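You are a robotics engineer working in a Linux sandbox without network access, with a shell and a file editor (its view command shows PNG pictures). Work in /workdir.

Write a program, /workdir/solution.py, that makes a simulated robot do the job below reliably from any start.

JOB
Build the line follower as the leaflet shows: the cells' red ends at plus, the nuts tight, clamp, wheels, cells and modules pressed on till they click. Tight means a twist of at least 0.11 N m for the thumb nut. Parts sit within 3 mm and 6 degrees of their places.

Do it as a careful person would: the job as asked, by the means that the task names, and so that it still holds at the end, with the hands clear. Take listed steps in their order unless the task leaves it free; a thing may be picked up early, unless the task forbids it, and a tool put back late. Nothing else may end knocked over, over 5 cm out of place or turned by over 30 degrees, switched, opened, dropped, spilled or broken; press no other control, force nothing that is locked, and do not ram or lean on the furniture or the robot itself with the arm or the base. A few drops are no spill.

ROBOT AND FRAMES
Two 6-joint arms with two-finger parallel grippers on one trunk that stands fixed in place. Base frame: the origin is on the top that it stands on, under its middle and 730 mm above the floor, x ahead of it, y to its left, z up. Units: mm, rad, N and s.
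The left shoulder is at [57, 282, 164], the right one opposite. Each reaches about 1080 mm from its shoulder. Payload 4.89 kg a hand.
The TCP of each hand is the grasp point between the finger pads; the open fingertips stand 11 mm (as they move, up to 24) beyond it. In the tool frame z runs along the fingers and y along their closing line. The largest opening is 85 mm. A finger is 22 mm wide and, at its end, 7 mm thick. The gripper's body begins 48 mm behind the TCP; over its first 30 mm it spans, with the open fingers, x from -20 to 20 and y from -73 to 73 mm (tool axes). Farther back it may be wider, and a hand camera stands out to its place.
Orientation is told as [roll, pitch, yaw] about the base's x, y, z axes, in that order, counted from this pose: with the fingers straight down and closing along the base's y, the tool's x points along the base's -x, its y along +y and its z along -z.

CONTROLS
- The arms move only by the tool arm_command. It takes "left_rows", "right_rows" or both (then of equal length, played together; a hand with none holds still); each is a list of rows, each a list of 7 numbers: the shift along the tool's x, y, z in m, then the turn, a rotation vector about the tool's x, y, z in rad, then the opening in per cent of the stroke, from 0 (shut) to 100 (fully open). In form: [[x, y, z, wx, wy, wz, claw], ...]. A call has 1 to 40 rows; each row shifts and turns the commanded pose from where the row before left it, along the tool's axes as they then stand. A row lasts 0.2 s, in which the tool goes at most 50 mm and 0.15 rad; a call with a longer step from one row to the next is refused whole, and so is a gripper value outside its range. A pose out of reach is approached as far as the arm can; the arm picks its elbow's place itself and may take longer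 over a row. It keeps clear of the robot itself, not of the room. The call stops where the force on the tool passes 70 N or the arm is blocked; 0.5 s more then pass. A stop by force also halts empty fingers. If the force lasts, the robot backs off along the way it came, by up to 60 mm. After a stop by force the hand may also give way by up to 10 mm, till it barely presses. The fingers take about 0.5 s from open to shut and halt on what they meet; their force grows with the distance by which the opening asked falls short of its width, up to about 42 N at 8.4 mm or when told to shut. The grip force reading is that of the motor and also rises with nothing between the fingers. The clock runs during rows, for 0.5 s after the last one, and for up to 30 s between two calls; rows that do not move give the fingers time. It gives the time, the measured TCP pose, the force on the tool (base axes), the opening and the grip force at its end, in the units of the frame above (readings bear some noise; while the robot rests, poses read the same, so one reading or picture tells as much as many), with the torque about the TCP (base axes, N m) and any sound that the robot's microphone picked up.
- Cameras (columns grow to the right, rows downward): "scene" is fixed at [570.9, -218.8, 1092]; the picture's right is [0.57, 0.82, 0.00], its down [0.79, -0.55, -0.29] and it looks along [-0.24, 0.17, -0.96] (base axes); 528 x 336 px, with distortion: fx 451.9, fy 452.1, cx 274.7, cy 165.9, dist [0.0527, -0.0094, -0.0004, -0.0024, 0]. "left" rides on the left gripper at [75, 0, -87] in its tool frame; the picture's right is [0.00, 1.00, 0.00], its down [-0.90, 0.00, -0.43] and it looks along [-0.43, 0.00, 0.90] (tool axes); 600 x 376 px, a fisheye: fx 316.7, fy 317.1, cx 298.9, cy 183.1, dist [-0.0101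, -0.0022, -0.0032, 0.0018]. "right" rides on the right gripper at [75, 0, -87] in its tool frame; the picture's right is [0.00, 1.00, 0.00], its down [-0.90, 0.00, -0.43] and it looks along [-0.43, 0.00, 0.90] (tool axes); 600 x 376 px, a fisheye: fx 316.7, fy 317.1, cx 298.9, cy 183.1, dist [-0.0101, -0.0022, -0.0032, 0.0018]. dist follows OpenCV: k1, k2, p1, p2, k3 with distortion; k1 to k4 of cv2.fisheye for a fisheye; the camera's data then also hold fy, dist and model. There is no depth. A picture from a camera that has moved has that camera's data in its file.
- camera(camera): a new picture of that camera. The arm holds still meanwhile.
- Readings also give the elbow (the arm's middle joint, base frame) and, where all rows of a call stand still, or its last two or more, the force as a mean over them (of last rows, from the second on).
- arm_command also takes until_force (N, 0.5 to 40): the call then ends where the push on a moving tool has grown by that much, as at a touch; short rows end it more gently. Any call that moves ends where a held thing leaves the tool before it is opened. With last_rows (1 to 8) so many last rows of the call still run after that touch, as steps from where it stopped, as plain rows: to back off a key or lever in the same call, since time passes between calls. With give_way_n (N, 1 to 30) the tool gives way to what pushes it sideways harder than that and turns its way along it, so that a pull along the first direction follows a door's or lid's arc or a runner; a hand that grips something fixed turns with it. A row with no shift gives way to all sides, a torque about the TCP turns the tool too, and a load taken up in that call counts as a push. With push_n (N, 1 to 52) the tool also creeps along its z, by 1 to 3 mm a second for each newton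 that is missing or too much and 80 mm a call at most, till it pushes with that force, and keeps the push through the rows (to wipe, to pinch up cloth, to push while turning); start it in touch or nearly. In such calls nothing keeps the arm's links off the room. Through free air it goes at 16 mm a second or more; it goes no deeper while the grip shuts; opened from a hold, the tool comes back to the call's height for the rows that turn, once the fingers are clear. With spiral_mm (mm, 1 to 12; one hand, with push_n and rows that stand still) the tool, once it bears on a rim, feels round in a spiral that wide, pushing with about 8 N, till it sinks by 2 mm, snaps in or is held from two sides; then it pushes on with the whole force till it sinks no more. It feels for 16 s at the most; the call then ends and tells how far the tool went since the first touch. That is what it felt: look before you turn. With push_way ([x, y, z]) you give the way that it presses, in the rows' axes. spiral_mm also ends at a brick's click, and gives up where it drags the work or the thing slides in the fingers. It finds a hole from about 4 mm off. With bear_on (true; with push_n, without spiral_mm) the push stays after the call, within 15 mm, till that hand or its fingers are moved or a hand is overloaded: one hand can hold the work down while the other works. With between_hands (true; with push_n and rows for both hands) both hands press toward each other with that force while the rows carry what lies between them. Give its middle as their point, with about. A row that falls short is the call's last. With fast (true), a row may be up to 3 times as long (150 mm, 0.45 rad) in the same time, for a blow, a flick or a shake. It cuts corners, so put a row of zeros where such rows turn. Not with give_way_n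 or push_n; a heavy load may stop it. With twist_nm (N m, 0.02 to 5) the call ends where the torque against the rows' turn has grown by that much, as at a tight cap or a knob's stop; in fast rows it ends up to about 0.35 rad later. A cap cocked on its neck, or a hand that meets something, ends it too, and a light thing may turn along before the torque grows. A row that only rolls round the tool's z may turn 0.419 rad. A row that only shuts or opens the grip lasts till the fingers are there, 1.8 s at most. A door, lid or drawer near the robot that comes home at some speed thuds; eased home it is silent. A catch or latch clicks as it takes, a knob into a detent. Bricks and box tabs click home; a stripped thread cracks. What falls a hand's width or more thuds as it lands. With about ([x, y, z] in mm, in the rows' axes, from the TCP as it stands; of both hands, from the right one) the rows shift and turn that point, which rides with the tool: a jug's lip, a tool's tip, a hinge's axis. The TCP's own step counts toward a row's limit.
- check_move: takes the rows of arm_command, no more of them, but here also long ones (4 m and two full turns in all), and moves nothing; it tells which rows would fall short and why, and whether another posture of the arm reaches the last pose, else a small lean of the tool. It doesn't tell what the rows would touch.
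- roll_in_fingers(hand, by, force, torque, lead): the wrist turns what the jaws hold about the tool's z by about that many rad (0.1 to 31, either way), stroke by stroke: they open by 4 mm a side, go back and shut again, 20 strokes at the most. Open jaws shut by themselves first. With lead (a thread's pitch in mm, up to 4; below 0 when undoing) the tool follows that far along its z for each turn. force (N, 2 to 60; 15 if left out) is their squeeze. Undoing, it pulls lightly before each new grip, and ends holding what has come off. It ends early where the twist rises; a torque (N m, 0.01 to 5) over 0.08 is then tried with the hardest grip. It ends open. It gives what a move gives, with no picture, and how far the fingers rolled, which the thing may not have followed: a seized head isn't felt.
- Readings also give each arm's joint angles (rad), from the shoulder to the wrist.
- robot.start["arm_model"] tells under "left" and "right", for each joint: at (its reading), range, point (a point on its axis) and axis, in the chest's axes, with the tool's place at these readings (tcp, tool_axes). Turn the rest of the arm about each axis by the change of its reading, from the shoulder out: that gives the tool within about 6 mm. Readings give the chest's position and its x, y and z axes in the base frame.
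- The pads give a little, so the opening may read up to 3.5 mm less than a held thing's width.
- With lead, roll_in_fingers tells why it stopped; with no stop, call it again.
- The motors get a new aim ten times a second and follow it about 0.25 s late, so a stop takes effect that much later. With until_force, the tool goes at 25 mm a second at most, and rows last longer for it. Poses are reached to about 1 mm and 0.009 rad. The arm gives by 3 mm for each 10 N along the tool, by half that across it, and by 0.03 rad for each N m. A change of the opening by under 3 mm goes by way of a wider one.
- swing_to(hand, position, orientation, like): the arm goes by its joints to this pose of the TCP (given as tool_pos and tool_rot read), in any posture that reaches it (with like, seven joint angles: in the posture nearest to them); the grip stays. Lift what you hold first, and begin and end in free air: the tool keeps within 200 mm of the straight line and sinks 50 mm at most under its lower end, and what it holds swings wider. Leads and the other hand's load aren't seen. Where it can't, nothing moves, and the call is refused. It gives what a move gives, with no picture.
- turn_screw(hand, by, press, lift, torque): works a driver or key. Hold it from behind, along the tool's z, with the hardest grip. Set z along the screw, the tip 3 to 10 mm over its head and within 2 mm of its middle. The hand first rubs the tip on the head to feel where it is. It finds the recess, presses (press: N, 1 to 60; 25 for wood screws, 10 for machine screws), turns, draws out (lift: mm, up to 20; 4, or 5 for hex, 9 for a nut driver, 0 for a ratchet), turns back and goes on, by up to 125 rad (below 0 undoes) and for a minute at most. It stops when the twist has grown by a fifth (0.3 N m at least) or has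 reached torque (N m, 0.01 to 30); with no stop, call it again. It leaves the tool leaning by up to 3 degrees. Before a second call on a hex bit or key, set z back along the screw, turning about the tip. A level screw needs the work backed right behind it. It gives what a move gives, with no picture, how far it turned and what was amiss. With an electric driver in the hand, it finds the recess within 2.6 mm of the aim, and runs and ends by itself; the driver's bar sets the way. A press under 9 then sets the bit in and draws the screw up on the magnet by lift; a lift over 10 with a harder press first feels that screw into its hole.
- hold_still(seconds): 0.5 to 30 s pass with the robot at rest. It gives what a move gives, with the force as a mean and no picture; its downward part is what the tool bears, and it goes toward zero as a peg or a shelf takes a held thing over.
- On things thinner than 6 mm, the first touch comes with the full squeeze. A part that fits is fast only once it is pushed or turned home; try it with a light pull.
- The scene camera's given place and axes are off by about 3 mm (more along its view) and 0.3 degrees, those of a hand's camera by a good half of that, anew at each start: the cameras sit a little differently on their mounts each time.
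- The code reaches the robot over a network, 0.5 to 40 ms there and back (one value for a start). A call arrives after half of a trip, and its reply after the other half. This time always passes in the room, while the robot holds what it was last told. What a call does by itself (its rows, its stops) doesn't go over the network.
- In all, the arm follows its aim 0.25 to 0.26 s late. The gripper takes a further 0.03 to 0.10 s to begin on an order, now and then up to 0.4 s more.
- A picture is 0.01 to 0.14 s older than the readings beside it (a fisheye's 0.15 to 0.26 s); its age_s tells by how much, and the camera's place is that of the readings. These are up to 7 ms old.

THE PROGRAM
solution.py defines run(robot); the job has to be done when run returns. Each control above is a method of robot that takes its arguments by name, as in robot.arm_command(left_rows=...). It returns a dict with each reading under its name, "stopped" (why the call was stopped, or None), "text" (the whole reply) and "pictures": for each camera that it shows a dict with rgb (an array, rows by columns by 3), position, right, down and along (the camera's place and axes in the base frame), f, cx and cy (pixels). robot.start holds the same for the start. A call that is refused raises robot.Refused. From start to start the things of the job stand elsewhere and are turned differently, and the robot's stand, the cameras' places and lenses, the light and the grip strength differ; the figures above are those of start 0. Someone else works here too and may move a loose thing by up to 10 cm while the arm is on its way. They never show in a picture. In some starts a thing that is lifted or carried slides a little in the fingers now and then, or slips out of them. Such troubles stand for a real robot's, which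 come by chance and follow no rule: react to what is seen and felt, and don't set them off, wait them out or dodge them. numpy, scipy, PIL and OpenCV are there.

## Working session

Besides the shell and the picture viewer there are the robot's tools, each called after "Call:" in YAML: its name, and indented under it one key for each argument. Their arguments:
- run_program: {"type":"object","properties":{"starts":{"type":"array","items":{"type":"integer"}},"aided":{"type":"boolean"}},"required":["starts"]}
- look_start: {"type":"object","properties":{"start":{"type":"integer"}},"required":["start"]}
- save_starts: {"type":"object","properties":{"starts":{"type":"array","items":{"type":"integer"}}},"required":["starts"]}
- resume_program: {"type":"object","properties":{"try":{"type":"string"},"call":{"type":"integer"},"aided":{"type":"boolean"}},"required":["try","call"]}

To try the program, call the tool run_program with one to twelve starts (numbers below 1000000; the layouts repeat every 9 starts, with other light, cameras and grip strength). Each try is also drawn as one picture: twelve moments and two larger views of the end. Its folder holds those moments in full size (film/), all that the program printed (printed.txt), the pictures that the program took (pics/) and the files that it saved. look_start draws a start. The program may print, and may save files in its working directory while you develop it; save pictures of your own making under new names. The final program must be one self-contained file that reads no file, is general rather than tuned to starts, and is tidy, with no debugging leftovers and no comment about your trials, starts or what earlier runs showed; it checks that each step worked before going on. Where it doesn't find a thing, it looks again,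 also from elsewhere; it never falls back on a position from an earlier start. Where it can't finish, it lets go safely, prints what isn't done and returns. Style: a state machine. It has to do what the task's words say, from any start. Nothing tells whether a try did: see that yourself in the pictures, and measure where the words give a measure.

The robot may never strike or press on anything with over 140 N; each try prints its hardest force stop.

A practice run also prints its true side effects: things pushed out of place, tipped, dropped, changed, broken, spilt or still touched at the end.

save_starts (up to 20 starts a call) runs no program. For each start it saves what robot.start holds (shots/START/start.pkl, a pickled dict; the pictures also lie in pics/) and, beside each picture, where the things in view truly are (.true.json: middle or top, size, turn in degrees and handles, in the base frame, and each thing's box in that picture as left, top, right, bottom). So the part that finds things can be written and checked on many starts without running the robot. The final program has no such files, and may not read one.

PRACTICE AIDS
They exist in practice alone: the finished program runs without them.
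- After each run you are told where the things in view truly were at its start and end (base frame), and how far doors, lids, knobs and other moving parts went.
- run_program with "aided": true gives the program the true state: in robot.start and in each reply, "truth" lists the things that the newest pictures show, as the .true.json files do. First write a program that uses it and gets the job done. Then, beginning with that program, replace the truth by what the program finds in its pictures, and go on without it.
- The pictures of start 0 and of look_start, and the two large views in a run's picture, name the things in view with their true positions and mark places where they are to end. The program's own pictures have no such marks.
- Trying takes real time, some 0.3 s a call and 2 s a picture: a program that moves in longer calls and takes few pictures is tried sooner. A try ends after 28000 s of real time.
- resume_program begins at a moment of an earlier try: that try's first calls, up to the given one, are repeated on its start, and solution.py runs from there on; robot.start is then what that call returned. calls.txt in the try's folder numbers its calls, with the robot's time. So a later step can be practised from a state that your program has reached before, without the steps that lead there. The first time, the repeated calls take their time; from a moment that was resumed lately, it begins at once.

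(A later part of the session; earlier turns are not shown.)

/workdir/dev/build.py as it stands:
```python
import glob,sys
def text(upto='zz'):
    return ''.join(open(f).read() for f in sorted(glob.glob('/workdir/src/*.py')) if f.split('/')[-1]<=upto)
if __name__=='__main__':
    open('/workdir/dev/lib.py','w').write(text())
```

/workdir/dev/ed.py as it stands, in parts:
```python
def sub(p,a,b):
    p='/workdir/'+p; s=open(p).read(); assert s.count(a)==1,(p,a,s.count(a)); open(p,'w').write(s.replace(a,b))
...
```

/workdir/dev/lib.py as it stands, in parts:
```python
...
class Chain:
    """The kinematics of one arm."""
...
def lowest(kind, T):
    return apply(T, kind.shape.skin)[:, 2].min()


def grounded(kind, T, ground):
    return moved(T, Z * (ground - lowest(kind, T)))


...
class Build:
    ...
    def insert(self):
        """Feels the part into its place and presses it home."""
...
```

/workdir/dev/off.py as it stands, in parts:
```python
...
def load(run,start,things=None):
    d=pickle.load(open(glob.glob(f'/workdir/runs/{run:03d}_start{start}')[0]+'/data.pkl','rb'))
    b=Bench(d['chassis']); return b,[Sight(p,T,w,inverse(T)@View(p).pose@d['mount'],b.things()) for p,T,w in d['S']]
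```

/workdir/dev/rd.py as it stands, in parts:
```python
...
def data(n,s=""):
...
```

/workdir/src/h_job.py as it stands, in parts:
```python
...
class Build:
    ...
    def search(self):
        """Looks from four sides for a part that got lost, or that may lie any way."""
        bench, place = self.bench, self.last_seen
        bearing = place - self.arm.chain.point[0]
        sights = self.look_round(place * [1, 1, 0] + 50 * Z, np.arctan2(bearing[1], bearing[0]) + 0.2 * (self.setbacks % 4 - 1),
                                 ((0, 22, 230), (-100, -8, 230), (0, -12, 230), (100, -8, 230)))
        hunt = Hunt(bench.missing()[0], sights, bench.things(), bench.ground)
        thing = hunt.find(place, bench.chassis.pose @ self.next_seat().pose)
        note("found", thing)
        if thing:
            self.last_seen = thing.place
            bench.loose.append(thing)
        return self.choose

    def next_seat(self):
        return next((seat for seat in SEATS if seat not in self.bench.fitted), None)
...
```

```bash
cd /workdir; sed -n 255,272p src/f_search.py; sed -n 1,140p src/h_job.py
```

```text
        thing, merit = max((self.judged(*guess) for guess in guesses), key=lambda pair: pair[1])
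        return thing if merit else None


def red_plates(view):
    """Where a red plate of the chassis' size shows on blue, as poses that may be half a turn off."""
    r, g, b = np.moveaxis(view.rgb, -1, 0)
    red = cv2.morphologyEx(((r > 1.7 * g) & (r > 1.7 * b) & (r > 50)).astype(np.uint8), cv2.MORPH_OPEN, np.ones((2, 2)))
    count, labels = cv2.connectedComponents(cv2.morphologyEx(red, cv2.MORPH_CLOSE, np.ones((11, 11))))
    found = []
    for k in np.flatnonzero(np.bincount(labels.ravel(), minlength=count)[1:] > 300) + 1:
        patch = (labels == k).astype(np.uint8)
        points = view.on_level(np.argwhere(patch)[:, ::-1].astype(float), PLATE_HEIGHT)[:, :2]
        centre, (wide, long), heading = cv2.minAreaRect(points.astype(np.float32))
        round_it = bluish(view.rgb)[cv2.dilate(patch, np.ones((21, 21))) > patch].mean()
        if 65 < min(wide, long) < 150 < max(wide, long) < 250 and round_it > 0.25:
            found.append((round_it, shift(*centre, PLATE_HEIGHT) @ turn(Z, heading + 90 * (wide > long))))
    return [T for _, T in sorted(found, key=lambda pair: -pair[0])]


# ------------------------------------------------------------------------------------------------
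# The job: each state does one thing, checks it, and returns the next state.
# ------------------------------------------------------------------------------------------------

SEATED = (3, 3, 0.005, 0.002, 0.002, 2)
NUT_TWIST, NUT_LEAD, NUT_STROKE, NUT_TRAVEL = 0.22, 0.7, 5.4, 4.1
MOST_SETBACKS, MOST_PLANS, MOST_MISSES = 8, 25, 4


def note(*a):
    pass


class Build:
    def __init__(self, robot):
        self.robot, self.arm = robot, Arm(robot, "right")
        self.mounting = inverse(self.arm.pose) @ View(robot.start["pictures"]["right"]).pose
        self.bench = self.planner = self.plan = self.held = self.imprint = self.goal = self.last_seen = None
        self.calibrated, self.excused, self.setbacks, self.plans, self.misses = False, None, 0, 0, 0

    def run(self):
        state = self.make_room
        while state:
            try:
                state = state()
            except (Trouble, self.robot.Refused, ValueError, IndexError) as trouble:
                print(f"{state.__name__}: {trouble}")
                self.setbacks += 1
                state = self.recover if self.setbacks <= MOST_SETBACKS + 2 * bool(self.held) else self.give_up

    # Moving and looking

    def travel(self, goal, opening=None):
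        """Goes low over everything to the goal; the fingers change their opening once they are clear."""
        arm = self.arm
        way = self.planner.route(goal, max(arm.width, opening or 0), self.held)
        if opening and abs(opening - arm.opening) > 1 and way[0][2, 3] > arm.aim[2, 3] + 3:
            arm.move(way.pop(0))
        arrived = arm.move(*way, opening=opening, rest=3)
        self.check_grip()
        if not arrived:
            raise Trouble("the arm did not get there")

    def check_grip(self):
        if self.held and self.arm.width < 0.5 * self.plan.grip.width:
            self.held, self.last_seen = None, self.arm.pose[:3, 3]
            raise Trouble(f"the {self.plan.thing.kind.name} slipped out")

    def look(self):
        data = self.arm.call("camera", camera="right")["pictures"]["right"]
        return Sight(data, self.arm.pose, self.arm.width, self.mounting, self.bench.things())

    def look_at(self, target, distance, wish=None):
        wish = upright(yaw_and_lean(self.arm.pose[:3, :3])[0]) if wish is None else wish
        self.travel(self.planner.viewpoint(target, distance, wish), STROKE)
        return self.look()

    def look_round(self, target, yaw, views):
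        """Pictures of the target from several headings, pitches and distances."""
        return [self.look_at(target, distance, upright(yaw + np.radians(heading)) @ spin(Y * np.radians(pitch)))
                for heading, pitch, distance in views]

    def look_out(self, bearing):
        """A picture from high up, for when the kit is not known yet."""
        arm = self.arm
        raised = moved(arm.aim, Z * max(300 - arm.aim[2, 3], 0))
        goal = pose(arm.chain.point[0] * [1, 1, 0] + spin(Z * bearing) @ (440, 0, 380), upright(bearing))
        arm.move(raised, *arm.sweep(raised, arm.joints, goal), rest=3)
        return View(arm.call("camera", camera="right")["pictures"]["right"])

    def take_stock(self, sight, fallen=False):
        """Forgets the loose parts that are not where they were, and adds those that are new in the picture."""
        bench = self.bench
        for thing in list(bench.loose):
            if sight.sees(sight.project(thing.place), 12):
                before = thing.pose
                if thing.stray:
                    refine([thing], [sight], bench.things(thing), (1, 1, 0.1, 0.2, 0.2, 2), searches=(2.5, 1.5))
                else:
                    refine_at_rest(thing, sight, bench.things(thing), bench.ground, (6, 3, 1.5))
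                rating = rate(thing, sight, bench.things(thing))
                if not rating.good or rating.seen < 0.8:
                    thing.pose = before
                if rating.absent and rating.seen > 0.7:
                    note("forgot", thing, rating)
                    bench.loose.remove(thing)
        kinds = [kind for kind in KINDS if bench.wanted(kind)]
        for thing in Search(sight, bench.things(), bench.ground).parts(kinds, fallen):
            bench.loose = [known for known in bench.loose if np.linalg.norm((known.place - thing.place)[:2]) > 12] + [thing]
            note("found", thing)

    def measure_chassis(self, sight, others):
        bench = self.bench
        others = [bench.tray, *bench.loose, *others]
        before = bench.chassis.pose  # dev
        refine(bench.assembly, [sight], others, SEATED, searches=(5, 2.5, 1.5))
        note("chassis", gap(before, bench.chassis.pose), rate(bench.chassis, sight, others + bench.assembly[1:]))

    # The states

    def make_room(self):
        """Folds the left wrist up, so that the right hand has the whole tray."""
        left = Arm(self.robot, "left")
        start = left.joints
        folded = np.minimum(start + [0, 0, 0, 0.45, 1.3, 0], left.chain.range[:, 1] - 0.08)
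        to_tool = left.aim @ inverse(left.chain.forward(start)[0])
        left.move(*[to_tool @ left.chain.forward(q)[0] for q in np.linspace(start, folded, 11)[1:]])
        return self.find_kit

    def find_kit(self):
        """Finds the chassis from afar, and then from above which way round it lies."""
        views = [self.look_out((-0.6, 0.7, 0, 1.3)[self.setbacks % 4])] if self.setbacks else []
        views.append(View(self.arm.call("camera", camera="scene")["pictures"]["scene"]))
        for guess in itertools.chain(*map(red_plates, views)):
            self.bench = Bench(guess @ turn(Z, 180 * (apply(inverse(guess), self.arm.aim[:3, 3])[1] > 0)))
            self.planner = Planner(self.arm, self.bench, self.mounting, self.setbacks)
            sight = self.look_at(guess[:3, 3], 290)
            rated = []
            for place, heading in itertools.product([guess] + red_plates(sight)[:1], (0, 180)):
                chassis = Thing(CHASSIS, place @ turn(Z, heading))
                refine([chassis], [sight], [], (20, 20, 5, 0.002, 0.002, 10), searches=(12, 8, 5, 3, 1.5))
                rated.append((rate(chassis, sight, [Thing(TRAY, chassis.pose)]), chassis))
            rating, chassis = max(rated, key=lambda pair: pair[0].gain * pair[0].edges)
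            if rating.good:
                self.bench.tray.pose = self.bench.chassis.pose = chassis.pose
                return self.calibrate
        raise Trouble("the kit was not found")

    def calibrate(self):
        """Measures the chassis from all sides, and with it how the camera sits on the hand."""
        bench = self.bench
        sights = self.look_round(bench.chassis.place, yaw_and_lean(self.arm.pose[:3, :3])[0], (
            (-90, 22, 170), (-90, -15, 230), (0, -20, 170), (0, 22, 230), (90, 22, 170), (90, -15, 230)))
        self.mounting = refine([bench.chassis], sights, [bench.tray], (10, 10, 10, 0.002, 0.002, 5),
                               searches=(6, 4, 2.5, 1.5), mounting=self.mounting)
        bench.tray.pose = bench.chassis.pose
        if np.median([rate(bench.chassis, sight, [bench.tray]).edges for sight in sights]) < 0.5:
            raise Trouble("the chassis could not be measured")
```

```bash
cd /workdir; cat src/e_vision.py; cat dev/final.py dev/stub.py dev/cfg.py dev/ed.py
```

```text
# ------------------------------------------------------------------------------------------------
# Seeing: the shapes are compared with the pictures by their paints and their edges.
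# ------------------------------------------------------------------------------------------------

def bluish(rgb):
    r, g, b = np.moveaxis(rgb + 4, -1, 0)
    return (b > 1.35 * r) & (g > 1.2 * r) & (b > g) & (b < 1.7 * g) & (g > 50)


def colour_bins(rgb):
    return tuple(np.moveaxis((np.sqrt(np.clip(rgb, 0, 255) / 256) * 40).astype(int), -1, 0))


def colour_odds(samples):
    """For each colour, its log likelihood among these samples."""
    table = np.zeros((40, 40, 40), np.float32)
    np.add.at(table, colour_bins(samples), 40 ** 3 / max(len(samples), 5000))
    return np.log(np.minimum(gaussian_filter(table, 0.8), 100) + 0.7)


def paint_odds(light):
    """For each colour, the log likelihood of each paint in this light. A mirror may show the red chassis too."""
    random, n, tables = np.random.default_rng(0), 5000, []
    for k, (colour, dark, glare) in enumerate(PAINTS):
        if k == MIRROR:
            colour = colour + np.maximum(random.uniform(-1, 1, (n, 1)), 0) * np.subtract(PAINTS[RED][0], colour)
        seen = colour * random.uniform(dark, 1.25, (n, 1)) * random.normal(1, 0.05, (n, 3))
        seen += glare * np.array([0.87, 1, 1.06]) * random.uniform(0, 1, (n, 1)) ** 3
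        tables.append(colour_odds(seen * light + random.normal(0, 3, (n, 3))))
    return np.stack(tables + [np.full_like(tables[0], 1.9)], -1)


def trace(eye, rays, things):
    """Depth, paint and thing that each ray meets."""
    depth, paint, owner = np.full(len(rays), np.inf), np.full(len(rays), UNKNOWN), np.full(len(rays), -1)
    for k, thing in enumerate(things):
        shape, start, local = thing.look, apply(inverse(thing.pose), eye), rays @ thing.pose[:3, :3]
        to_middle = shape.middle - start
        near = np.flatnonzero(to_middle @ to_middle - (local @ to_middle) ** 2 < shape.reach ** 2)
        if len(near):
            hit, hit_paint = shape.cast(start, local[near])
            first = hit < depth[near]
            depth[near[first]], paint[near[first]], owner[near[first]] = hit[first], hit_paint[first], k
    return depth, paint, owner


# Points on a shape's edges, where each was found and how surely, and how plain it should have been.
Edges = collections.namedtuple("Edges", "sample points pixels normals weights plain")


class Sight(View):
    """A hand camera's picture, with the part of it that the fingers leave clear and the odds of each paint.

    Its pose follows from the tool's and from the camera's mounting on the hand."""

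    def __init__(self, data, tool, width, mounting, things):
        super().__init__(data)
        self.tool = tool
        self.remount(mounting)
        hidden = np.zeros(self.rgb.shape[:2], np.uint8)
        for points, _ in hand_pieces(round(width))[:10]:
            cv2.fillConvexPoly(hidden, cv2.convexHull(self.project(apply(tool, points)).astype(np.int32)), 1)
        hidden[-22:] = 1
        self.clear = cv2.dilate(hidden, np.ones((5, 5), np.uint8)) == 0
        grid = self.grid(8)
        colours = self.at(self.rgb, grid)
        blue = bluish(colours) & self.at(self.clear, grid)
        on_tray = blue & (trace(self.eye, self.rays(grid).reshape(-1, 3), things)[1].reshape(blue.shape) == TRAY_BLUE)
        chosen = next((colours[m] for m in (on_tray, blue) if m.sum() > 30), np.array([PAINTS[TRAY_BLUE][0]]))
        chosen = chosen[chosen.sum(1) >= np.percentile(chosen.sum(1), 30)]
        self.light = np.median(chosen, 0) / PAINTS[TRAY_BLUE][0]
        self.odds = paint_odds(self.light)[colour_bins(self.rgb)]

    def remount(self, mounting):
        self.pose = self.tool @ mounting

    def grid(self, step):
        return np.stack(np.meshgrid(*[np.arange(0.0, n, step) for n in self.size]), -1)

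    def at(self, image, pixels, *more):
        x, y = np.moveaxis(np.clip(np.rint(pixels), 0, self.size - 1).astype(int), -1, 0)
        return image[(y, x, *more)]

    def sees(self, pixels, border=4):
        return self.shows(pixels, border) & self.at(self.clear, pixels)

    def face(self, thing, count=400):
        """Points spread evenly over the thing's image, their paints, and the pixels that each stands for."""
        outline = self.project(apply(thing.pose, thing.kind.shape.skin[::7]))
        low, high = outline.min(0) - 2, outline.max(0) + 2
        step = max(np.sqrt(np.prod(high - low) / count), 0.8)
        grid = np.stack(np.meshgrid(*[np.arange(a, b, step) for a, b in zip(low, high)]), -1).reshape(-1, 2)
        rays = self.rays(grid)
        depth, paint, owner = trace(self.eye, rays, [thing])
        return self.eye + rays[owner == 0] * depth[owner == 0, None], paint[owner == 0], step ** 2

    def edges(self, thing, others, search):
        """Finds the thing's edges within search pixels of where they should be."""
        shape, world = thing.kind.shape, [thing, *others]
        solid, place, tangent = shape.outline(apply(inverse(thing.pose), self.eye))
        points = apply(thing.pose, shape.points(solid, place))
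        pixels, rays = self.project(points), points - self.eye
        keep = np.flatnonzero(self.sees(pixels, 6))
        keep = keep[trace(self.eye, unit(rays[keep]), world)[0] > np.linalg.norm(rays[keep], axis=1) - 0.4]
        along = unit(self.project(points[keep] + 0.1 * tangent[keep] @ thing.pose[:3, :3].T) - pixels[keep])
        normal = along[:, ::-1] * [1, -1]
        beside = pixels[keep, None] + normal[:, None] * np.array([-2.2, -0.6, 0.6, 2.2])[:, None]
        paint = trace(self.eye, self.rays(beside).reshape(-1, 3), world)[1].reshape(-1, 4)
        clean = (paint[:, 0] == paint[:, 1]) & (paint[:, 1] != paint[:, 2]) & (paint[:, 2] == paint[:, 3])
        clean &= self.sees(beside).all(1)
        keep, along, normal, paint = keep[clean], along[clean], normal[clean], paint[clean]
        if not len(keep):
            return Edges(np.zeros((0, 4)), points[keep], along, normal, np.zeros(0), np.zeros(0))
        offsets = np.arange(-search - 3, search + 3.01, 0.25)
        line = pixels[keep, None] + normal[:, None] * offsets[:, None]
        profile = sum(self.sample(line + along[:, None] * k) for k in (-1, 0, 1)) / 3
        slope = np.linalg.norm(profile[:, 14:-8] - profile[:, 8:-14], axis=2)
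        side = np.clip(self.at(self.odds, line, paint[:, :1]) - self.at(self.odds, line, paint[:, 3:]), -2, 2)
        n = len(offsets) - 24
        fits = sum(side[:, 12 - k:][:, :n] - side[:, 12 + k:][:, :n] for k in (5, 8, 11)) / 12
        offsets, rows = offsets[12:-12], np.arange(len(keep))
        peak = (slope[:, 1:-1] >= slope[:, 2:]) & (slope[:, 1:-1] > slope[:, :-2]) & self.sees(line[:, 12:-12])
        merit = peak * np.sqrt(slope[:, 1:-1]) * np.maximum(fits, 0) * np.exp(-0.5 * (offsets / search) ** 2)
        best = merit.argmax(1)
        a, b, c = (slope[rows, best + k] for k in range(3))
        offset = offsets[best] + 0.25 * np.clip(0.5 * (a - c) / (a - 2 * b + c - 1e-9), -1, 1)
        weight = (merit[rows, best] > 0) * np.clip((b - 8) / 30, 0, 1) * np.clip(2 * fits[rows, best], 0, 1)
        return Edges(np.c_[solid, place][keep], points[keep], pixels[keep] + normal * offset[:, None], normal, weight,
                     np.where((paint >= MIRROR).any(1), 0.3, 1))

    def misfit(self, points, pixels, normals):
        """How far the points lie off their edges, and how that changes as each point moves."""
        off = ((self.project(points + 0.01 * np.vstack([np.zeros(3), np.eye(3)])[:, None]) - pixels) * normals).sum(2)
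        return off[0], (off[1:] - off[0]).T / 0.01


def refine(group, sights, others, doubt, axes=np.eye(3), searches=(4, 2.5, 1.5), mounting=None):
    """Moves the group as one body until its edges lie on those in the pictures.

    doubt tells how far off it may be, in mm and degrees about the given axes. With a mounting, the camera's
    place on the hand is fitted too, and returned."""
    start, told, size = group[0].pose, mounting, 6 if mounting is None else 12
    frame = np.kron(np.eye(2), axes)
    prior = np.diag(np.r_[np.zeros(6), np.repeat([1 / 4, 1 / 0.008], 3) ** 2][:size])
    prior[:6, :6] = frame @ np.diag((np.array(doubt, float) * np.repeat([1, np.pi / 180], 3)) ** -2) @ frame.T
    if group[0].kind.round_axis is not None:
        axle = start[:3, :3] @ group[0].kind.round_axis
        prior[3:6, 3:6] += 1e7 * np.outer(axle, axle)
    for search in searches:
        found, origin = [], group[0].pose
        for sight in sights:
            edges = [sight.edges(thing, [t for t in group + others if t is not thing], search) for thing in group]
            found.append([np.concatenate([e[k] for e in edges]) for k in range(1, 5)])
        for scale in (search / 2, search / 3, search / 4, search / 4):
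            error = np.r_[gap(start, group[0].pose), [] if mounting is None else gap(np.eye(4), inverse(told) @ mounting)]
            A, b = prior.copy(), -prior @ error
            for sight, (points, pixels, normals, weights) in zip(sights, found):
                points = apply(group[0].pose @ inverse(origin), points)
                off, pull = sight.misfit(points, pixels, normals)
                J = np.c_[pull, np.cross(points - group[0].place, pull),
                          -pull @ sight.pose[:3, :3], -np.cross(points - sight.eye, pull) @ sight.pose[:3, :3]][:, :size]
                weighted = J.T * weights / (1 + (off / scale) ** 2)
                A, b = A + weighted @ J, b - weighted @ off
            step = np.linalg.solve(A, b)
            change = nudged(group[0].pose, step[:6]) @ inverse(group[0].pose)
            for thing in group:
                thing.pose = change @ thing.pose
            if mounting is not None:
                mounting = mounting @ nudged(np.eye(4), step[6:])
                for sight in sights:
                    sight.remount(mounting)
    return mounting


@dataclass
class Rating:
    """How well a thing fits a picture: the shares of it in view, in the right paint and with its edges found."""
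    seen: float
    paint: float
    edges: float
    gain: float

    @property
    def good(self):
        return self.gain > 0 and self.paint > 0.6 and self.edges > 0.5

    @property
    def absent(self):
        return self.seen > 0.3 and self.gain < 0 and (self.edges < 0.3 or self.paint < 0.15)


def rate(thing, sight, others):
    points, paint, area = sight.face(thing, 900)
    pixels, rays = sight.project(points), points - sight.eye
    depth, behind, _ = trace(sight.eye, unit(rays), others)
    seen = sight.sees(pixels) & (depth > np.linalg.norm(rays, axis=1) - 0.5)
    if seen.sum() < 10:
        return Rating(0, 0, 0, 0)
    odds, rows = sight.at(sight.odds, pixels[seen]), np.arange(seen.sum())
    own = odds[rows, paint[seen]]
    edges = sight.edges(thing, others, 2)
    close = (np.abs(sight.misfit(edges.points, edges.pixels, edges.normals)[0]) < 1.2) & (edges.weights > 0.05)
    return Rating(seen.mean(), np.mean(own > np.minimum(odds.max(1) - 2, 1.5)), close @ edges.plain / (edges.plain.sum() + 3),
                  np.clip(own - odds[rows, behind[seen]], -3 * (paint[seen] != MIRROR), 3).sum() * area)


def edge_field(sight, blur):
    """The edges of a picture as vectors with doubled angles, so that the sign of the contrast drops out."""
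    image = cv2.GaussianBlur(np.sqrt(sight.rgb), (0, 0), 0.7)
    square = ((np.gradient(image, axis=1) + 1j * np.gradient(image, axis=0)) ** 2).sum(2)
    field = sight.clear * square / (np.abs(square) ** 0.75 + 0.15)
    return cv2.GaussianBlur(np.dstack([field.real, field.imag]).astype(np.float32), (0, 0), blur)


class Imprint:
    """How a part shows between the fingers before it is lifted; later pictures tell how it has slid since."""

    def __init__(self, sight, part, pivot):
        self.pose, self.pivot = part.pose, apply(part.pose, pivot)
        pixels = sight.grid(1)
        rays = sight.rays(pixels)
        depth = trace(sight.eye, rays.reshape(-1, 3), [Thing(part.kind, sight.tool @ part.pose)])[0].reshape(sight.clear.shape)
        depth = np.where(np.isfinite(depth), depth, cv2.erode(np.minimum(depth, 1e4), np.ones((7, 7))))
        strength = np.linalg.norm(edge_field(sight, 0.5), axis=2) * (depth < 1e4)
        chosen = np.flatnonzero(strength > 0.3 * np.percentile(strength[strength > 0], 95))
        chosen = np.unravel_index(np.random.default_rng(0).permutation(chosen)[:700], strength.shape)
        self.points = apply(inverse(sight.tool), sight.eye + rays[chosen] * depth[chosen][:, None]) - self.pivot
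        self.vectors = edge_field(sight, 0.5)[chosen]

    def compare(self, sight, may_tilt):
        """The part's pose in the tool's frame. A slide counts only if it fits the picture clearly better than none."""
        down = unit(-sight.tool[2, :3] * [1, 0, 1])
        camera = inverse(sight.pose) @ sight.tool

        def motion(drop, side, tilt):
            return pose(self.pivot + drop * down + side * np.cross(Y, down)) @ turn(Y, tilt)

        def agreement(field, slides, count):
            local = np.array([apply(camera @ motion(*slide), self.points[:count]) for slide in slides])
            seen = cv2.remap(field, sight.pixels(local).astype(np.float32), None, cv2.INTER_LINEAR)
            fit = (seen * self.vectors[:count]).sum((1, 2)) / (self.vectors[:count] ** 2).sum()
            return fit * (1 - 0.03 * np.sqrt((slides / [15, 1.5, 5]) ** 2 + 0.01).sum(1) ** 0.8)

        def polished(slide):
            for size in (0.7, 0.7, 0.7, 0.35, 0.35, 0.35, 0.15, 0.15):
                trials = slide + combinations((0, -1, 1), (0, -1, 1), (0, -2, 2)) * size
                fits = agreement(field, trials, None)
                slide = trials[fits.argmax()]
            return fits.max() - 0.01, slide

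        field, drops = edge_field(sight, 0.5), combinations(np.arange(0, 20, 0.25), (0, -0.3, 0.3), [0])
        fits = agreement(field, drops, None)
        results = [(max(*fits[:3], 0.43) + 0.07, drops[0]), (fits.max(), drops[fits.argmax()])]
        if may_tilt:
            slides = combinations(np.arange(-3, 20, 1.5), np.arange(-6, 7, 1.5), np.arange(-32, 33, 4))
            results += map(polished, [drops[0], *slides[np.argsort(-agreement(edge_field(sight, 1.6), slides, 200))[:8]]])
        note("imprint", "%.2f" % max(fits[:3]), *["%.2f" % r[0] for r in results[1:2] + sorted(results[2:], key=lambda r: r[0])[-1:]])
        return motion(*max(results, key=lambda result: result[0])[1]) @ pose(-self.pivot) @ self.pose
# writes the stripped program to solution.py (or the dev stub with "stub")
import build,ast,re,sys,shutil
def final():
    out=[l for l in build.text().split('\n') if not l.strip().startswith('note(') and not l.endswith('# dev')]
    s='\n'.join(out).replace('def note(*a):\n    pass\n\n\n','')
    assert 'note' not in re.findall(r'\w+',s)
    s=re.sub(r'\n{4,}','\n\n\n',s); tree=ast.parse(s)
    # unused names
    words=re.findall(r'\w+',s)
    for n in ast.walk(tree):
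        if isinstance(n,(ast.FunctionDef,ast.ClassDef)) and words.count(n.name)<2 and not n.name.startswith('__'): print('unused',n.name)
        if isinstance(n,ast.FunctionDef):
            st={x.id for x in ast.walk(n) if isinstance(x,ast.Name) and isinstance(x.ctx,ast.Store)}|{a.arg for a in n.args.args}
            ld={x.id for x in ast.walk(n) if isinstance(x,ast.Name) and isinstance(x.ctx,ast.Load)}
            for v in st-ld-{'_','self'}: print('unused',n.name,v)
    print(len(s.split('\n')),'lines; longest',max(map(len,s.split('\n'))))
    return s
if __name__=='__main__':
    open('/workdir/dev/lib.py','w').write(build.text())
    if sys.argv[1:]==['stub']: shutil.copy('/workdir/dev/stub.py','/workdir/solution.py')
    else: open('/workdir/solution.py','w').write(final())
import sys; sys.path.insert(0,'/workdir/dev')
import harness
def run(robot): harness.go(robot)
DROP=0.12; OVER=0.4; FIRST=[0]; MOST_SETBACKS=6; BY_KIND={'thumb nut':0.7}
def sub(p,a,b):
    p='/workdir/'+p; s=open(p).read(); assert s.count(a)==1,(p,a,s.count(a)); open(p,'w').write(s.replace(a,b))
def between(p,a,b,new):
    p='/workdir/'+p; s=open(p).read(); i=s.index(a); j=s.index(b,i) if b else len(s); open(p,'w').write(s[:i]+new+s[j:])
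```

```bash
cd /workdir/dev; python - <<'E'
from ed import *
sub('src/h_job.py','''        if thing:
            self.last_seen = thing.place
            bench.loose.append(thing)
''','''        if thing:
            if lowest(thing.kind, thing.pose) < bench.ground + 2.5:
                thing.pose = grounded(thing.kind, thing.pose, bench.ground)
            self.last_seen = thing.place
            bench.loose.append(thing)
''')
E
cat lg.py; cat harness.py; ls ../runs | tail -5; python lg.py 031 56 200 | grep -n -B12 -A6 "did not get there" | cut -c1-220 | head -120
```

```text
"""compact log: python lg.py RUN [START] -> one line per step, anomalies in full"""
import sys,glob,re
import numpy as np
for d in sorted(glob.glob('/workdir/runs/%03d_start%s'%(int(sys.argv[1]),sys.argv[2] if len(sys.argv)>2 else '*'))):
    L=open(d+'/log.txt').read().split('\n'); print('==',d[-10:]); blocks=[]
    for l in L:
        if l.startswith('choose') and (not blocks or re.sub(' t=.*','',l)!=re.sub(' t=.*','',blocks[-1][0])): blocks.append([l])
        elif blocks: blocks[-1].append(l)
        elif l.startswith('!!'): print(l)
    out=[]
    for b in blocks:
        name=re.sub('choose | t=.*','',b[0]); txt='\n'.join(b); fl=[]
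        for l in b:
            if l.startswith(('!!','Trace','  File')) or 'Error' in l or 'true slide' in l or 'forgot' in l or 'found' in l or ' call ' in l or 'aside' in l or 'DROP' in l or 'lost' in l: fl.append(re.sub(' +',' ',l)[:int(sys.argv[3]) if len(sys.argv)>3 else 90])
            if 'in hand' in l:
                v=np.array(re.search(r'\[(.*?)\]',l).group(1).split(),float)
                if np.abs(v).max()>1.5: fl.append(l.strip())
        n=txt.count(' touch '); h=txt.count(' hover ')
        if fl or n>1 or h>1: out.append('  %s: touches %d hovers %d; '%(name,n,h)+';'.join(fl))
    print('\n'.join(out)); print('  last:',[l for l in L if 'real=' in l][-1])
import lib,pickle,time,traceback,sys,cfg
from lib import *
np.set_printoptions(precision=1,suppress=True,linewidth=200)
Mi=inverse(turn(Z,45))
def show(T):
    m=Mi@T; return '(%.1f %.1f %.1f | %.0f %.0f %.0f)'%(*m[:3,3],*Rotation.from_matrix(m[:3,:3]).as_euler('xyz',degrees=True))
def go(robot):
    F=open('log.txt','w'); t0=time.time(); S=[]; n=[0]; TR=[]
    def fmt(a):
        if isinstance(a,Thing): return a.kind.name+show(a.pose)
        if isinstance(a,Rating): return 's%.2f p%.2f e%.2f g%.0f'%(a.seen,a.paint,a.edges,a.gain)
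        if isinstance(a,np.ndarray) and a.shape==(6,): return '['+' '.join('%.1f'%x for x in a*[1,1,1,57.3,57.3,57.3])+']'
        if isinstance(a,np.ndarray): return '['+' '.join('%.1f'%x for x in a.ravel())+']'
        if isinstance(a,float): return '%.1f'%a
        return str(a)
    def note(*a):
        if a[0] in ('chassis','inspect','shut','  touch','  press','  rolled'):
            a=[np.r_[Mi[:3,:3]@x[:3],Mi[:3,:3]@x[3:]] if isinstance(x,np.ndarray) and x.shape==(6,) else Mi[:3,:3]@x if isinstance(x,np.ndarray) and x.shape==(3,) else x for x in a]
        print(' ',*map(fmt,a),file=F,flush=True)
        if a[0]=='in hand' and 'truth' in robot.start:
            now=truth_in_tool((b.arm.pose@b.held.pose)[:3,3])
            if 1.6<np.linalg.norm(now[0]-ref[0][0])<30 or np.linalg.norm(now[0])<40 and abs(now[1]-ref[0][1])>4: print('   true slide',fmt(now[0]-ref[0][0]),'tilt',ref[0][1],now[1],file=F,flush=True)
    ref=[None]
    def truth_in_tool(p):
        t=min(TR[-1][1],key=lambda t:np.linalg.norm(t['centre']-p))
        return apply(inverse(b.arm.pose),t['centre']),t.get('tilt')
    lib.note=note
    def pr(*a):
        print(*a); print('!!',*a,file=F,flush=True)
        if isinstance(sys.exc_info()[1],(ValueError,IndexError)): traceback.print_exc(file=F)
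    lib.print=pr
    call=Arm.call; armed=[False]; dropped=set(); rng=np.random.default_rng(int(robot.start['pictures']['scene']['rgb'].sum()))
    lib.MOST_SETBACKS=cfg.MOST_SETBACKS; first=rng.choice(cfg.FIRST)
    def logged(self,control,**k):
        rows=k.get('right_rows')
        if armed[0] and cur[0]=='carry' and rows and len(rows)>=7:
            armed[0]=False; T=self.aim; over=[]
            for i,row in enumerate(rows):
                T=T@pose(np.array(row[:3])*1000,spin(np.array(row[3:6]))); q=apply(inverse(b.bench.chassis.pose),T[:3,3])
                if abs(q[0])<50 and abs(q[1])<95: over.append(i)
            i=rng.choice(over) if over and rng.random()<cfg.OVER else rng.integers(1,len(rows)-2)
            i=min(i,len(rows)-2); claw=min(100,(self.width+7)/.85)
            k['right_rows']=rows[:i]+[row[:6]+[claw] for row in rows[i:i+2]]
            call(self,control,**k); r=call(self,control,right_rows=[[0]*7]*3); r['stopped']='the held thing left the tool'
            note('DROP',b.held.kind.name,i,len(rows),apply(inverse(b.bench.chassis.pose),self.pose[:3,3])); return r
        r=call(self,control,**k); n[0]+=1
        ex=[l[:170] for l in r['text'].split('\n') if l.startswith(('stopped','heard'))]
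        if ex and not ('until_force' in k or 'push_n' in k or control=='roll_in_fingers') or any('thud' in l or 'leaves' in l or 'left the' in l for l in ex): note('   call',n[0],control,ex)
        if 'truth' in r and control=='camera': TR.append((len(S),r['truth']))
        return r
    Arm.call=logged
    move=Arm.move
    def mv(self,*way,**k):
        ok=move(self,*way,**k)
        if not ok and way and not ('until_force' in k or 'push_n' in k): note('   move failed',n[0],gap(self.pose,way[-1]),self.reply['stopped'],self.force,self.joints)
        return ok
    Arm.move=mv
    b=Build(robot); look=b.look; cur=['']
    def l():
        s=look(); d=dict(b.arm.reply['pictures']['right']); d['rgb']=cv2.imencode('.png',d['rgb'])[1]
        S.append(dict(pic=d,tool=b.arm.pose,width=b.arm.width,mount=b.mounting,state=cur[0],seat=b.next_seat() and b.next_seat().name,held=b.held and (b.held.kind.name,b.held.pose),
          tray=b.bench.tray.pose,chassis=b.bench.chassis.pose,fitted=[(k.name,t.pose) for k,t in b.bench.fitted.items()],loose=[(t.kind.name,t.pose) for t in b.bench.loose],goal=b.goal,last=b.last_seen))
        if cur[0]=='grasp':
            S[-1]['state']='shut'
            if 'truth' in robot.start: ref[0]=truth_in_tool(b.plan.thing.place)
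        return s
    b.look=l
    for name in 'make_room find_kit calibrate survey search choose approach grasp carry insert tighten release inspect recover put_back give_up finish'.split():
        if not hasattr(b,name): continue
        def wrap_(f,name=name):
            def g():
                cur[0]=name
                if name not in ('approach','grasp','release','insert','inspect','carry','tighten'):
                    print(name,b.bench and b.next_seat() and b.next_seat().name,'t=%.0f real=%.0f call=%d pic=%d'%(b.arm.reply['t'],time.time()-t0,n[0],len(S)),file=F,flush=True)
                if name=='grasp' and b.next_seat() not in dropped:
                    dropped.add(b.next_seat()); armed[0]=SEATS.index(b.next_seat())>=first and rng.random()<cfg.BY_KIND.get(b.next_seat().kind.name,cfg.DROP)
                if name=='insert': armed[0]=False
                r=f()
                if name=='choose' and r==b.approach: note('plan','seat' if b.plan.seat else 'aside',b.plan.thing,'w',b.plan.grip.width,'lean %.0f %.0f'%(lean(b.plan.origin@b.plan.hold),lean(b.plan.goal@b.plan.hold)))
                return r
            g.__name__=name; return g
        setattr(b,name,wrap_(getattr(b,name)))
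    try: b.run()
    except Exception: traceback.print_exc(file=F); raise
    finally:
        F.flush(); pickle.dump(dict(S=S,TR=TR),open('data.pkl','wb'))
031_start51
031_start52
031_start56
031_start57
031_start59
1-== 31_start56
2-  first motor: touches 1 hovers 1;  forgot motor(130.9 -264.0 19.6 | 0 -0 -0) s1.00 p0.00 e0.00 g-10335; found motor(224.2 -290.8 19.6 | 0 0 -21)
3-  clamp: touches 1 hovers 1; in hand [0.3 0.0 1.9 0.0 1.2 0.0]; true slide [0.2 0.1 1.6] tilt 0 2
4-  line sensor: touches 1 hovers 2; 
5-  cell 2: touches 1 hovers 1;  true slide [-0.2 -0.2 -0.1] tilt 1 23
6-  pillar 4: touches 1 hovers 3; !! grasp: the pillar slipped out; found pillar(-24.4 -369.3 26.9 | 0 -0 -43); DROP pillar 19 21 [34.7 -70.0 107.2];!! carry: the pillar slipped out; found pillar(353.8 -319.0 46.3 | 0 0 
7-  thumb nut 2: touches 1 hovers 2;  DROP thumb nut 13 17 [34.3 -64.9 92.6];!! carry: the thumb nut slipped out; found thumb nut(353.7 -318.7 80.2 | 0 -0 -0)
8:  thumb nut 4: touches 4 hovers 5;  DROP thumb nut 12 21 [40.0 -75.3 103.8];!! carry: the thumb nut slipped out; found thumb nut(383.6 -306.9 16.6 | -180 -0 -129); plan aside thumb nut(383.6 -306.9 16.6 | -180 -0 163) 
9-  motor driver: touches 1 hovers 2; 
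10-  None: touches 0 hovers 0; !! The line follower is built.
11-  last: finish None t=1655 real=2272 call=795 pic=146
```

```bash
cd /workdir; cat src/c_arm.py
```

```text
# ------------------------------------------------------------------------------------------------
# The arm
# ------------------------------------------------------------------------------------------------

DOWN = np.diag([-1.0, 1.0, -1.0])
STROKE = 85.0
JOINTS = [0, 1, 3, 4, 5, 6]


class Trouble(Exception):
    """A step did not work out."""


def upright(yaw, lean=np.zeros(3)):
    """The tool's axes: fingers down, turned by yaw, then leant by a level rotation vector."""
    return spin(lean) @ spin(Z * yaw) @ DOWN


def yaw_and_lean(R):
    lean = unit(np.cross(-Z, R[:, 2])) * np.radians(angle_between(-Z, R[:, 2]))
    level = spin(-lean) @ R @ DOWN
    return np.arctan2(level[1, 0], level[0, 0]), lean


def wrap(angle):
    return (angle + np.pi) % (2 * np.pi) - np.pi


class Chain:
    """The kinematics of one arm."""

    def __init__(self, start, side):
        model, chest = start["arm_model"][side], pose(start["chest position"], np.array(start["chest axes"]).T)
        self.at, self.range = np.array(model["at"])[JOINTS], np.array(model["range"])[JOINTS]
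        self.point = apply(chest, model["point"])[JOINTS]
        self.axis = unit(np.array(model["axis"])[JOINTS] @ chest[:3, :3].T)
        self.tool = chest @ pose(model["tcp"], Rotation.from_matrix(np.array(model["tool_axes"]).T).as_matrix())

    def forward(self, q):
        """The tool's pose, and a point and the axis of each joint."""
        T, points, axes = np.eye(4), [], []
        for point, axis, angle in zip(self.point, self.axis, q - self.at):
            points.append(apply(T, point)), axes.append(T[:3, :3] @ axis)
            R = spin(axis * angle)
            T = T @ pose(point - R @ point, R)
        return T @ self.tool, np.array(points), np.array(axes)

    def solve(self, target, q):
        """The joint angles near q that give this pose, or None."""
        weight = np.repeat([1 / 300, 1], 3)
        for _ in range(40):
            T, points, axes = self.forward(q)
            error = gap(T, target) * weight
            if np.linalg.norm(error) < 1e-3:
                q = np.r_[q[:5], wrap(q[5])]
                return q if ((q > self.range[:, 0] + 0.06) & (q < self.range[:, 1] - 0.06)).all() else None
            J = np.c_[np.cross(axes, T[:3, 3] - points), axes].T * weight[:, None]
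            step = np.linalg.solve(J.T @ J + 1e-4 * np.eye(6), J.T @ error)
            q = q + step / max(1, np.abs(step).max() / 0.5)
        return None


class Arm:
    def __init__(self, robot, side):
        self.robot, self.side, self.reply = robot, side, dict(robot.start)
        self.chain = Chain(robot.start, side)
        self.aim, self.opening, self.clicks = self.pose, min(self.width, STROKE), 0

    def call(self, control, **arguments):
        self.reply.update({"stopped": None, **getattr(self.robot, control)(**arguments)})
        self.clicks += any(re.match("heard.*(snap|click)", line) for line in self.reply["text"].splitlines())
        return self.reply

    def reading(self, name):
        return np.array(self.reply[f"{self.side}_{name}"], float)

    @property
    def pose(self):
        return pose(self.reading("tool_pos"), Rotation.from_euler("xyz", self.reading("tool_rot")).as_matrix() @ DOWN)

    @property
    def joints(self):
        return self.reading("joint angles")[JOINTS]

    @property
    def width(self):
        return float(self.reading("gripper_width"))

    @property
    def force(self):
        return self.reading("force")

    def row(self, A, B):
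        step = inverse(A) @ B
        claw = float(np.clip(100 * self.opening / STROKE, 0, 100))
        return [*(step[:3, 3] / 1000).tolist(), *spin_vector(step[:3, :3]).tolist(), claw]

    def line(self, A, B, step=45.0):
        """Poses from A to B, a row apart."""
        whole = gap(A, B)
        n = int(np.ceil(max(np.linalg.norm(whole[:3]) / step, np.linalg.norm(whole[3:]) / 0.14, 1)))
        return [nudged(A, whole * (i + 1) / n) for i in range(n)]

    def move(self, *way, opening=None, step=45.0, rest=1, **options):
        """Goes through these poses and rests for some rows; tells whether the call ran to its end."""
        self.opening = self.opening if opening is None else opening
        poses = [self.aim]
        for target in way:
            poses += self.line(poses[-1], target, step)
        poses += [poses[-1]] * rest
        rows = [self.row(A, B) for A, B in zip(poses, poses[1:])]
        for i in range(0, len(rows), 40):
            if self.call("arm_command", **{f"{self.side}_rows": rows[i:i + 40]}, **options)["stopped"]:
                break
        miss = gap(self.pose, poses[-1])
        arrived = not self.reply["stopped"] and np.linalg.norm(miss[:3]) < 7 and np.linalg.norm(miss[3:]) < 0.06
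        at_ease = rest > 1 and np.linalg.norm(self.force) < 3
        self.aim = self.pose if at_ease or not arrived or "push_n" in options else poses[-1]
        return arrived

    def roll(self, angle, **options):
        """Turns the tool about its own axis; tells whether the call ran to its end."""
        n = int(abs(angle) / 0.41) + 1
        rows = [self.row(np.eye(4), pose(R=spin(Z * angle / n)))] * n + [self.row(np.eye(4), np.eye(4))]
        self.call("arm_command", **{f"{self.side}_rows": rows}, **options)
        self.aim = self.pose
        return not self.reply["stopped"]

    def settle(self, target, tolerance=0.3, tries=4):
        """Corrects the aim until the measured pose is the target."""
        for _ in range(tries):
            miss = gap(self.pose, target)
            if np.linalg.norm(miss[:3] * [1, 1, 0.5]) < tolerance and np.linalg.norm(miss[3:]) < tolerance / 60:
                break
            self.move(nudged(self.aim, miss * 0.8), rest=2)

    def posture(self, T):
        """The joint angles for this pose with the elbow up, or None."""
        ends = (self.chain.tool, T)
        wrists = [P[:3, 3] - 242 * P[:3, 2] - self.chain.point[0] for P in ends]
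        swing = wrap(np.diff([np.arctan2(wrist[1], wrist[0]) for wrist in wrists])[0])
        yaw = np.diff([yaw_and_lean(P[:3, :3])[0] for P in ends])[0]
        q = self.chain.solve(T, self.chain.at + [swing, 0, 0, 0, 0, wrap(swing - yaw)])
        return q if q is not None and q[2] > 0.35 and 0.5 < q[4] < 2.6 and abs(q[5]) < 2.9 else None

    def sweep(self, A, qa, B):
        """Poses from A to B that turn the hand the way round which its last joint allows."""
        qb = self.posture(B)
        if qb is None:
            raise Trouble("a pose is out of reach")
        (yaw_a, lean_a), (yaw_b, lean_b) = yaw_and_lean(A[:3, :3]), yaw_and_lean(B[:3, :3])
        by_joints = (qb[0] - qa[0]) - (qb[5] - qa[5])
        swing = by_joints + wrap(yaw_b - yaw_a - by_joints)
        n = int(max(abs(swing) / 0.55, np.linalg.norm(lean_b - lean_a) / 0.55, 0)) + 1
        return [pose(A[:3, 3] + s * (B - A)[:3, 3], upright(yaw_a + s * swing, lean_a + s * (lean_b - lean_a)))
                for s in (np.arange(n) + 1) / n]

    def reaches(self, *way):
        poses = [self.aim, *way]
        rows = [self.row(A, B) for A, B in zip(poses, poses[1:])]
        return "every row is in reach" in self.robot.check_move(**{f"{self.side}_rows": rows})["text"]

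    def can_go(self, first, *more):
        return self.reaches(*self.sweep(self.aim, self.joints, first), *more)

    def can_work(self, *way):
        return all(self.posture(T) is not None for T in way)
```

```bash
cd /workdir; grep -n -B8 -A5 "did not get there" runs/031_start56/log.txt | cut -c1-260 | head -90
```

```text
320-  shut 21.9 [0.5 0.2 -0.0 -0.3 0.3 0.1]
321-  imprint 0.48 0.54
322-  in hand [0.0 0.0 0.0 0.0 0.0 0.0]
323-  chassis [-1.5 -0.0 -0.0 -0.0 -0.0 -0.5] s0.11 p0.47 e0.23 g1201
324-    touch 1.1 [-1.0 0.2 1.1 0.1 0.1 0.0] [-0.4 -0.4 0.7] 0
325-    press 5 0.9 [-1.1 0.2 0.9 0.1 -0.2 0.1] [-0.1 0.7 5.1] 0
326-search thumb nut 4 t=1216 real=1717 call=596 pic=110
327-     move failed 597 [44.0 45.4 88.0 -49.4 45.6 11.4] None [0.1 0.8 0.8] [0.6 0.3 2.8 221.4 84.4 -5.5]
328:!! search: the arm did not get there
329-recover thumb nut 4 t=1216 real=1718 call=597 pic=110
330-     move failed 598 [16.5 15.5 64.4 -29.5 34.1 0.0] None [0.2 -0.2 0.6] [0.6 0.3 2.8 221.4 84.4 -5.5]
331:!! recover: the arm did not get there
332-recover thumb nut 4 t=1217 real=1719 call=598 pic=110
333-     move failed 599 [16.6 15.6 61.4 -29.6 34.2 0.1] None [0.4 -1.1 0.5] [0.6 0.3 2.8 220.3 84.4 -5.5]
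334:!! recover: the arm did not get there
335-recover thumb nut 4 t=1218 real=1719 call=599 pic=110
336-search thumb nut 4 t=1221 real=1722 call=601 pic=111
337-  seeds [345.8 -36.9 24.0] [417.8 3.1 48.0] [397.8 23.1 48.0] [425.4 -24.6 80.2]
338-    hunt thumb nut(287.8 -316.3 71.5 | 0 -0 -1) -7050.1 0.09
339-    hunt thumb nut(219.3 -270.9 20.4 | 90 0 84) 4930.8 0.79
```

```bash
cd /workdir; ls runs/031_start56; sed -n 590,604p runs/031_start56/calls.txt | cut -c1-400; sed -n 305,320p runs/031_start56/log.txt | cut -c1-200; python - <<'E'
import pickle,numpy as np
s=pickle.load(open('/workdir/shots/0/start.pkl','rb'))
print(s['arm_model']['right'])
E
grep -l "did not get there" runs/*/log.txt runs/*/printed.txt 2>/dev/null | head -20
```

```text
calls.txt
data.pkl
film
film.png
log.txt
pics
printed.txt
solution.py
590 1121.4 s arm_command
591 1122.5 s arm_command
592 1123.7 s arm_command
593 1124.8 s arm_command
594 1124.8 s camera
595 1126.2 s arm_command
596 1129.6 s arm_command
597 1130.9 s arm_command
598 1131.8 s arm_command
599 1133.8 s arm_command
600 1133.8 s check_move
601 1134.7 s arm_command
602 1136.7 s arm_command
603 1136.7 s camera
604 1136.9 s check_move
    hunt thumb nut(383.6 -306.9 13.7 | -2 -4 -50) 3404.1 0.80
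    hunt thumb nut(383.6 -306.9 13.7 | -2 -5 -50) 3434.6 0.80
    hunt thumb nut(383.7 -306.9 13.6 | 1 -3 -45) 3331.2 0.79
    hunt thumb nut(383.6 -306.9 16.7 | 180 -1 -129) 4374.7 0.87
    hunt thumb nut(384.4 -306.8 13.9 | -30 -15 71) 3217.6 0.80
    hunt thumb nut(383.6 -306.9 13.6 | 2 -8 -110) 3368.1 0.80
    hunt thumb nut(383.5 -306.9 13.5 | 3 1 97) 3296.9 0.84
    hunt thumb nut(383.9 -307.0 13.7 | 19 -7 -112) 3476.5 0.74
    hunt thumb nut(382.7 -306.3 16.1 | 140 -4 56) 3082.0 0.61
    hunt thumb nut(382.6 -306.9 16.1 | 165 -40 32) 3227.6 0.62
    hunt thumb nut(382.6 -306.5 16.4 | -167 39 -180) 3114.4 0.61
  found thumb nut(383.6 -306.9 16.6 | -180 -0 -129)
choose thumb nut 4 t=1154 real=1642 call=575 pic=107
  plan aside thumb nut(383.6 -306.9 16.6 | -180 -0 163) w 22.4 lean 45 45
  hover thumb nut(384.0 -306.8 16.6 | 180 0 163) s1.00 p0.90 e0.83 g2754
  shut 21.9 [0.5 0.2 -0.0 -0.3 0.3 0.1]
{'at': [0.00663, 0.25464, 0.0, 1.47184, 1.72631, 1.57062, 0.00663], 'range': [[-2.96706, 2.96706], [-1.65806, 1.95477], [0.0, 0.0], [0.03491, 2.86234], [-1.15192, 4.76475], [-2.96706, 2.96706], [-3.05433, 3.05433]], 'point': [[60.0, -420.0, 0.0], [59.1, -282.0, 0.0], [59.1, -282.0, 0.0], [167.0, -412.3, 411.3], [554.2, -409.7, 350.5], [553.4, -282.7, 350.5], [653.4, -282.0, 250.5]], 'axis': [[0.0, 0.0, 1.0], [-0.0067, 1.0, 0.0], [0.0, 0.0, 0.0], [-0.0067, 1.0, 0.0], [0.0067, -1.0, 0.0], [-1.0, -0.0067, 0.0002], [-0.0002, 0.0002, -1.0]], 'slides': [False, False, False, False, False, False, False], 'tcp': [653.3, -282.0, 108.5], 'tool_axes': [[-1.0, -0.0002, 0.0002], [-0.0002, 1.0, 0.0002], [-0.0002, 0.0002, -1.0]]}
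runs/018_start1/log.txt
runs/024_start12/log.txt
runs/024_start19/log.txt
runs/025_start26/log.txt
runs/025_start32/log.txt
runs/030_start36/log.txt
runs/030_start40/log.txt
runs/030_start42/log.txt
runs/031_start56/log.txt
runs/018_start1/printed.txt
runs/024_start12/printed.txt
runs/024_start19/printed.txt
runs/025_start26/printed.txt
runs/025_start32/printed.txt
runs/030_start36/printed.txt
runs/030_start40/printed.txt
runs/030_start42/printed.txt
runs/031_start56/printed.txt
```

```bash
cd /workdir; for f in $(grep -l "did not get there" runs/*/log.txt); do echo == $f; grep -B3 "did not get there" $f | cut -c1-200 | head -16; done; python - <<'E'
import pickle,numpy as np,sys
sys.path.insert(0,'dev')
from lib import *
D=pickle.load(open('/workdir/runs/031_start56/data.pkl','rb'))
s=pickle.load(open('/workdir/shots/2/start.pkl','rb'))
ch=Chain(s,'right')
np.set_printoptions(precision=2,suppress=True)
for k in (107,108,109,110):
    T=D['S'][k]['tool']; w=T[:3,3]-242*T[:3,2]-ch.point[0]
    print(k,D['S'][k]['state'],T[:3,3],T[:3,2],'wrist',w,np.hypot(*w[:2]))
E
```

```text
== runs/018_start1/log.txt
  plan seat wheel(423.7 -159.6 37.0 | -180 2 -180) w 55.6 lean 2 1
  hover wheel(423.7 -159.5 36.9 | 180 3 180) s1.00 p0.98 e0.94 g17694
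  shut 55.7 [0.6 -0.3 -0.5 -0.2 0.2 0.2]
!! carry: the arm did not get there
== runs/024_start12/log.txt
  shut 56.0 [-0.5 -0.2 -0.4 -0.2 -0.2 -0.3]
  DROP wheel 9 12 [-74.9 57.3 23.7]
     move failed 108 [-1.3 -0.7 1.1 -0.0 0.0 -0.3] the held thing left the tool [0.5 -0.3 0.3] [0.8 0.1 2.3 138.6 90.0 0.7]
!! carry: the arm did not get there
--
  shut 55.8 [0.4 -0.3 0.1 -0.1 0.3 0.2]
  DROP wheel 9 12 [76.5 59.0 25.4]
     move failed 153 [0.6 -1.1 -0.1 -0.3 -0.1 0.0] the held thing left the tool [1.0 0.6 0.6] [0.8 0.4 1.9 131.5 89.8 1.6]
!! carry: the arm did not get there
== runs/024_start19/log.txt
  shut 56.0 [-0.1 0.1 1.1 0.2 -0.2 -0.3]
  DROP wheel 8 12 [75.5 56.9 26.3]
     move failed 129 [-0.5 0.9 0.1 -0.3 -0.0 0.1] the held thing left the tool [0.0 0.0 0.7] [0.8 0.4 1.9 132.3 89.8 1.8]
!! carry: the arm did not get there
== runs/025_start26/log.txt
  shut 56.0 [-0.4 -0.1 0.6 -0.1 0.1 -0.1]
  DROP wheel 9 12 [76.2 58.6 28.5]
     move failed 153 [0.0 -1.2 -2.5 0.2 -0.4 0.0] the held thing left the tool [-0.8 0.0 1.4] [0.8 0.4 1.9 130.7 89.9 1.3]
!! carry: the arm did not get there
== runs/025_start32/log.txt
    touch 1.0 [-0.7 -0.7 1.0 -0.1 -0.2 -0.1] [0.1 -0.1 1.3] 0
    press 5 0.9 [-0.8 -0.8 0.9 -0.1 -0.5 -0.0] [-0.3 0.6 5.9] 0
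     move failed 491 [-2.8 -9.0 -0.2 -0.1 -0.1 0.0] None [-0.3 -0.3 0.0] [0.2 0.1 2.8 193.0 51.7 -51.7]
!! inspect: the arm did not get there
== runs/030_start36/log.txt
  shut 56.2 [-0.1 0.3 -0.4 -0.2 -0.0 0.1]
  DROP wheel 8 12 [-74.5 59.0 25.1]
     move failed 147 [-0.1 -1.8 0.6 -0.1 -0.3 0.1] the held thing left the tool [0.1 -0.4 -0.2] [0.8 0.1 2.3 137.9 89.7 0.8]
!! carry: the arm did not get there
== runs/030_start40/log.txt
choose pillar 4 t=710 real=1116 call=359 pic=90
  plan aside pillar(-147.1 -135.1 15.7 | -180 -89 -136) w 13.6 lean 9 10
     move failed 360 [-163.0 103.5 -7.4 11.2 -10.6 50.0] None [0.0 -0.5 -0.2] [0.2 -0.6 2.6 90.0 97.4 -28.0]
!! approach: the arm did not get there
== runs/030_start42/log.txt
  shut 56.0 [-0.1 0.3 0.5 -0.1 0.2 -0.1]
  DROP wheel 8 12 [75.7 56.6 27.1]
     move failed 139 [-0.8 0.9 -0.7 0.2 0.4 0.2] the held thing left the tool [0.1 -0.5 2.0] [0.8 0.4 1.9 131.3 90.4 2.0]
!! carry: the arm did not get there
== runs/031_start56/log.txt
    press 5 0.9 [-1.1 0.2 0.9 0.1 -0.2 0.1] [-0.1 0.7 5.1] 0
search thumb nut 4 t=1216 real=1717 call=596 pic=110
     move failed 597 [44.0 45.4 88.0 -49.4 45.6 11.4] None [0.1 0.8 0.8] [0.6 0.3 2.8 221.4 84.4 -5.5]
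!! search: the arm did not get there
recover thumb nut 4 t=1216 real=1718 call=597 pic=110
     move failed 598 [16.5 15.5 64.4 -29.5 34.1 0.0] None [0.2 -0.2 0.6] [0.6 0.3 2.8 221.4 84.4 -5.5]
!! recover: the arm did not get there
recover thumb nut 4 t=1217 real=1719 call=598 pic=110
     move failed 599 [16.6 15.6 61.4 -29.6 34.2 0.1] None [0.4 -1.1 0.5] [0.6 0.3 2.8 220.3 84.4 -5.5]
!! recover: the arm did not get there
107 approach [536.1  79.6  73.4] [-0.62 -0.34 -0.71] wrist [626.94 580.79  80.35] 854.6149291008271
108 shut [502.1  62.2  35.2] [-0.62 -0.34 -0.7 ] wrist [592.84 564.29  41.8 ] 818.4659845063442
109 carry [334.5 -48.2  52.5] [ 0.53  0.46 -0.71] wrist [146.54 259.38  60.64] 297.91227646582837
110 recover [315.9 -63.6 144.2] [-0. -0. -1.] wrist [256.5  357.36 222.3 ] 439.8823478116862
```

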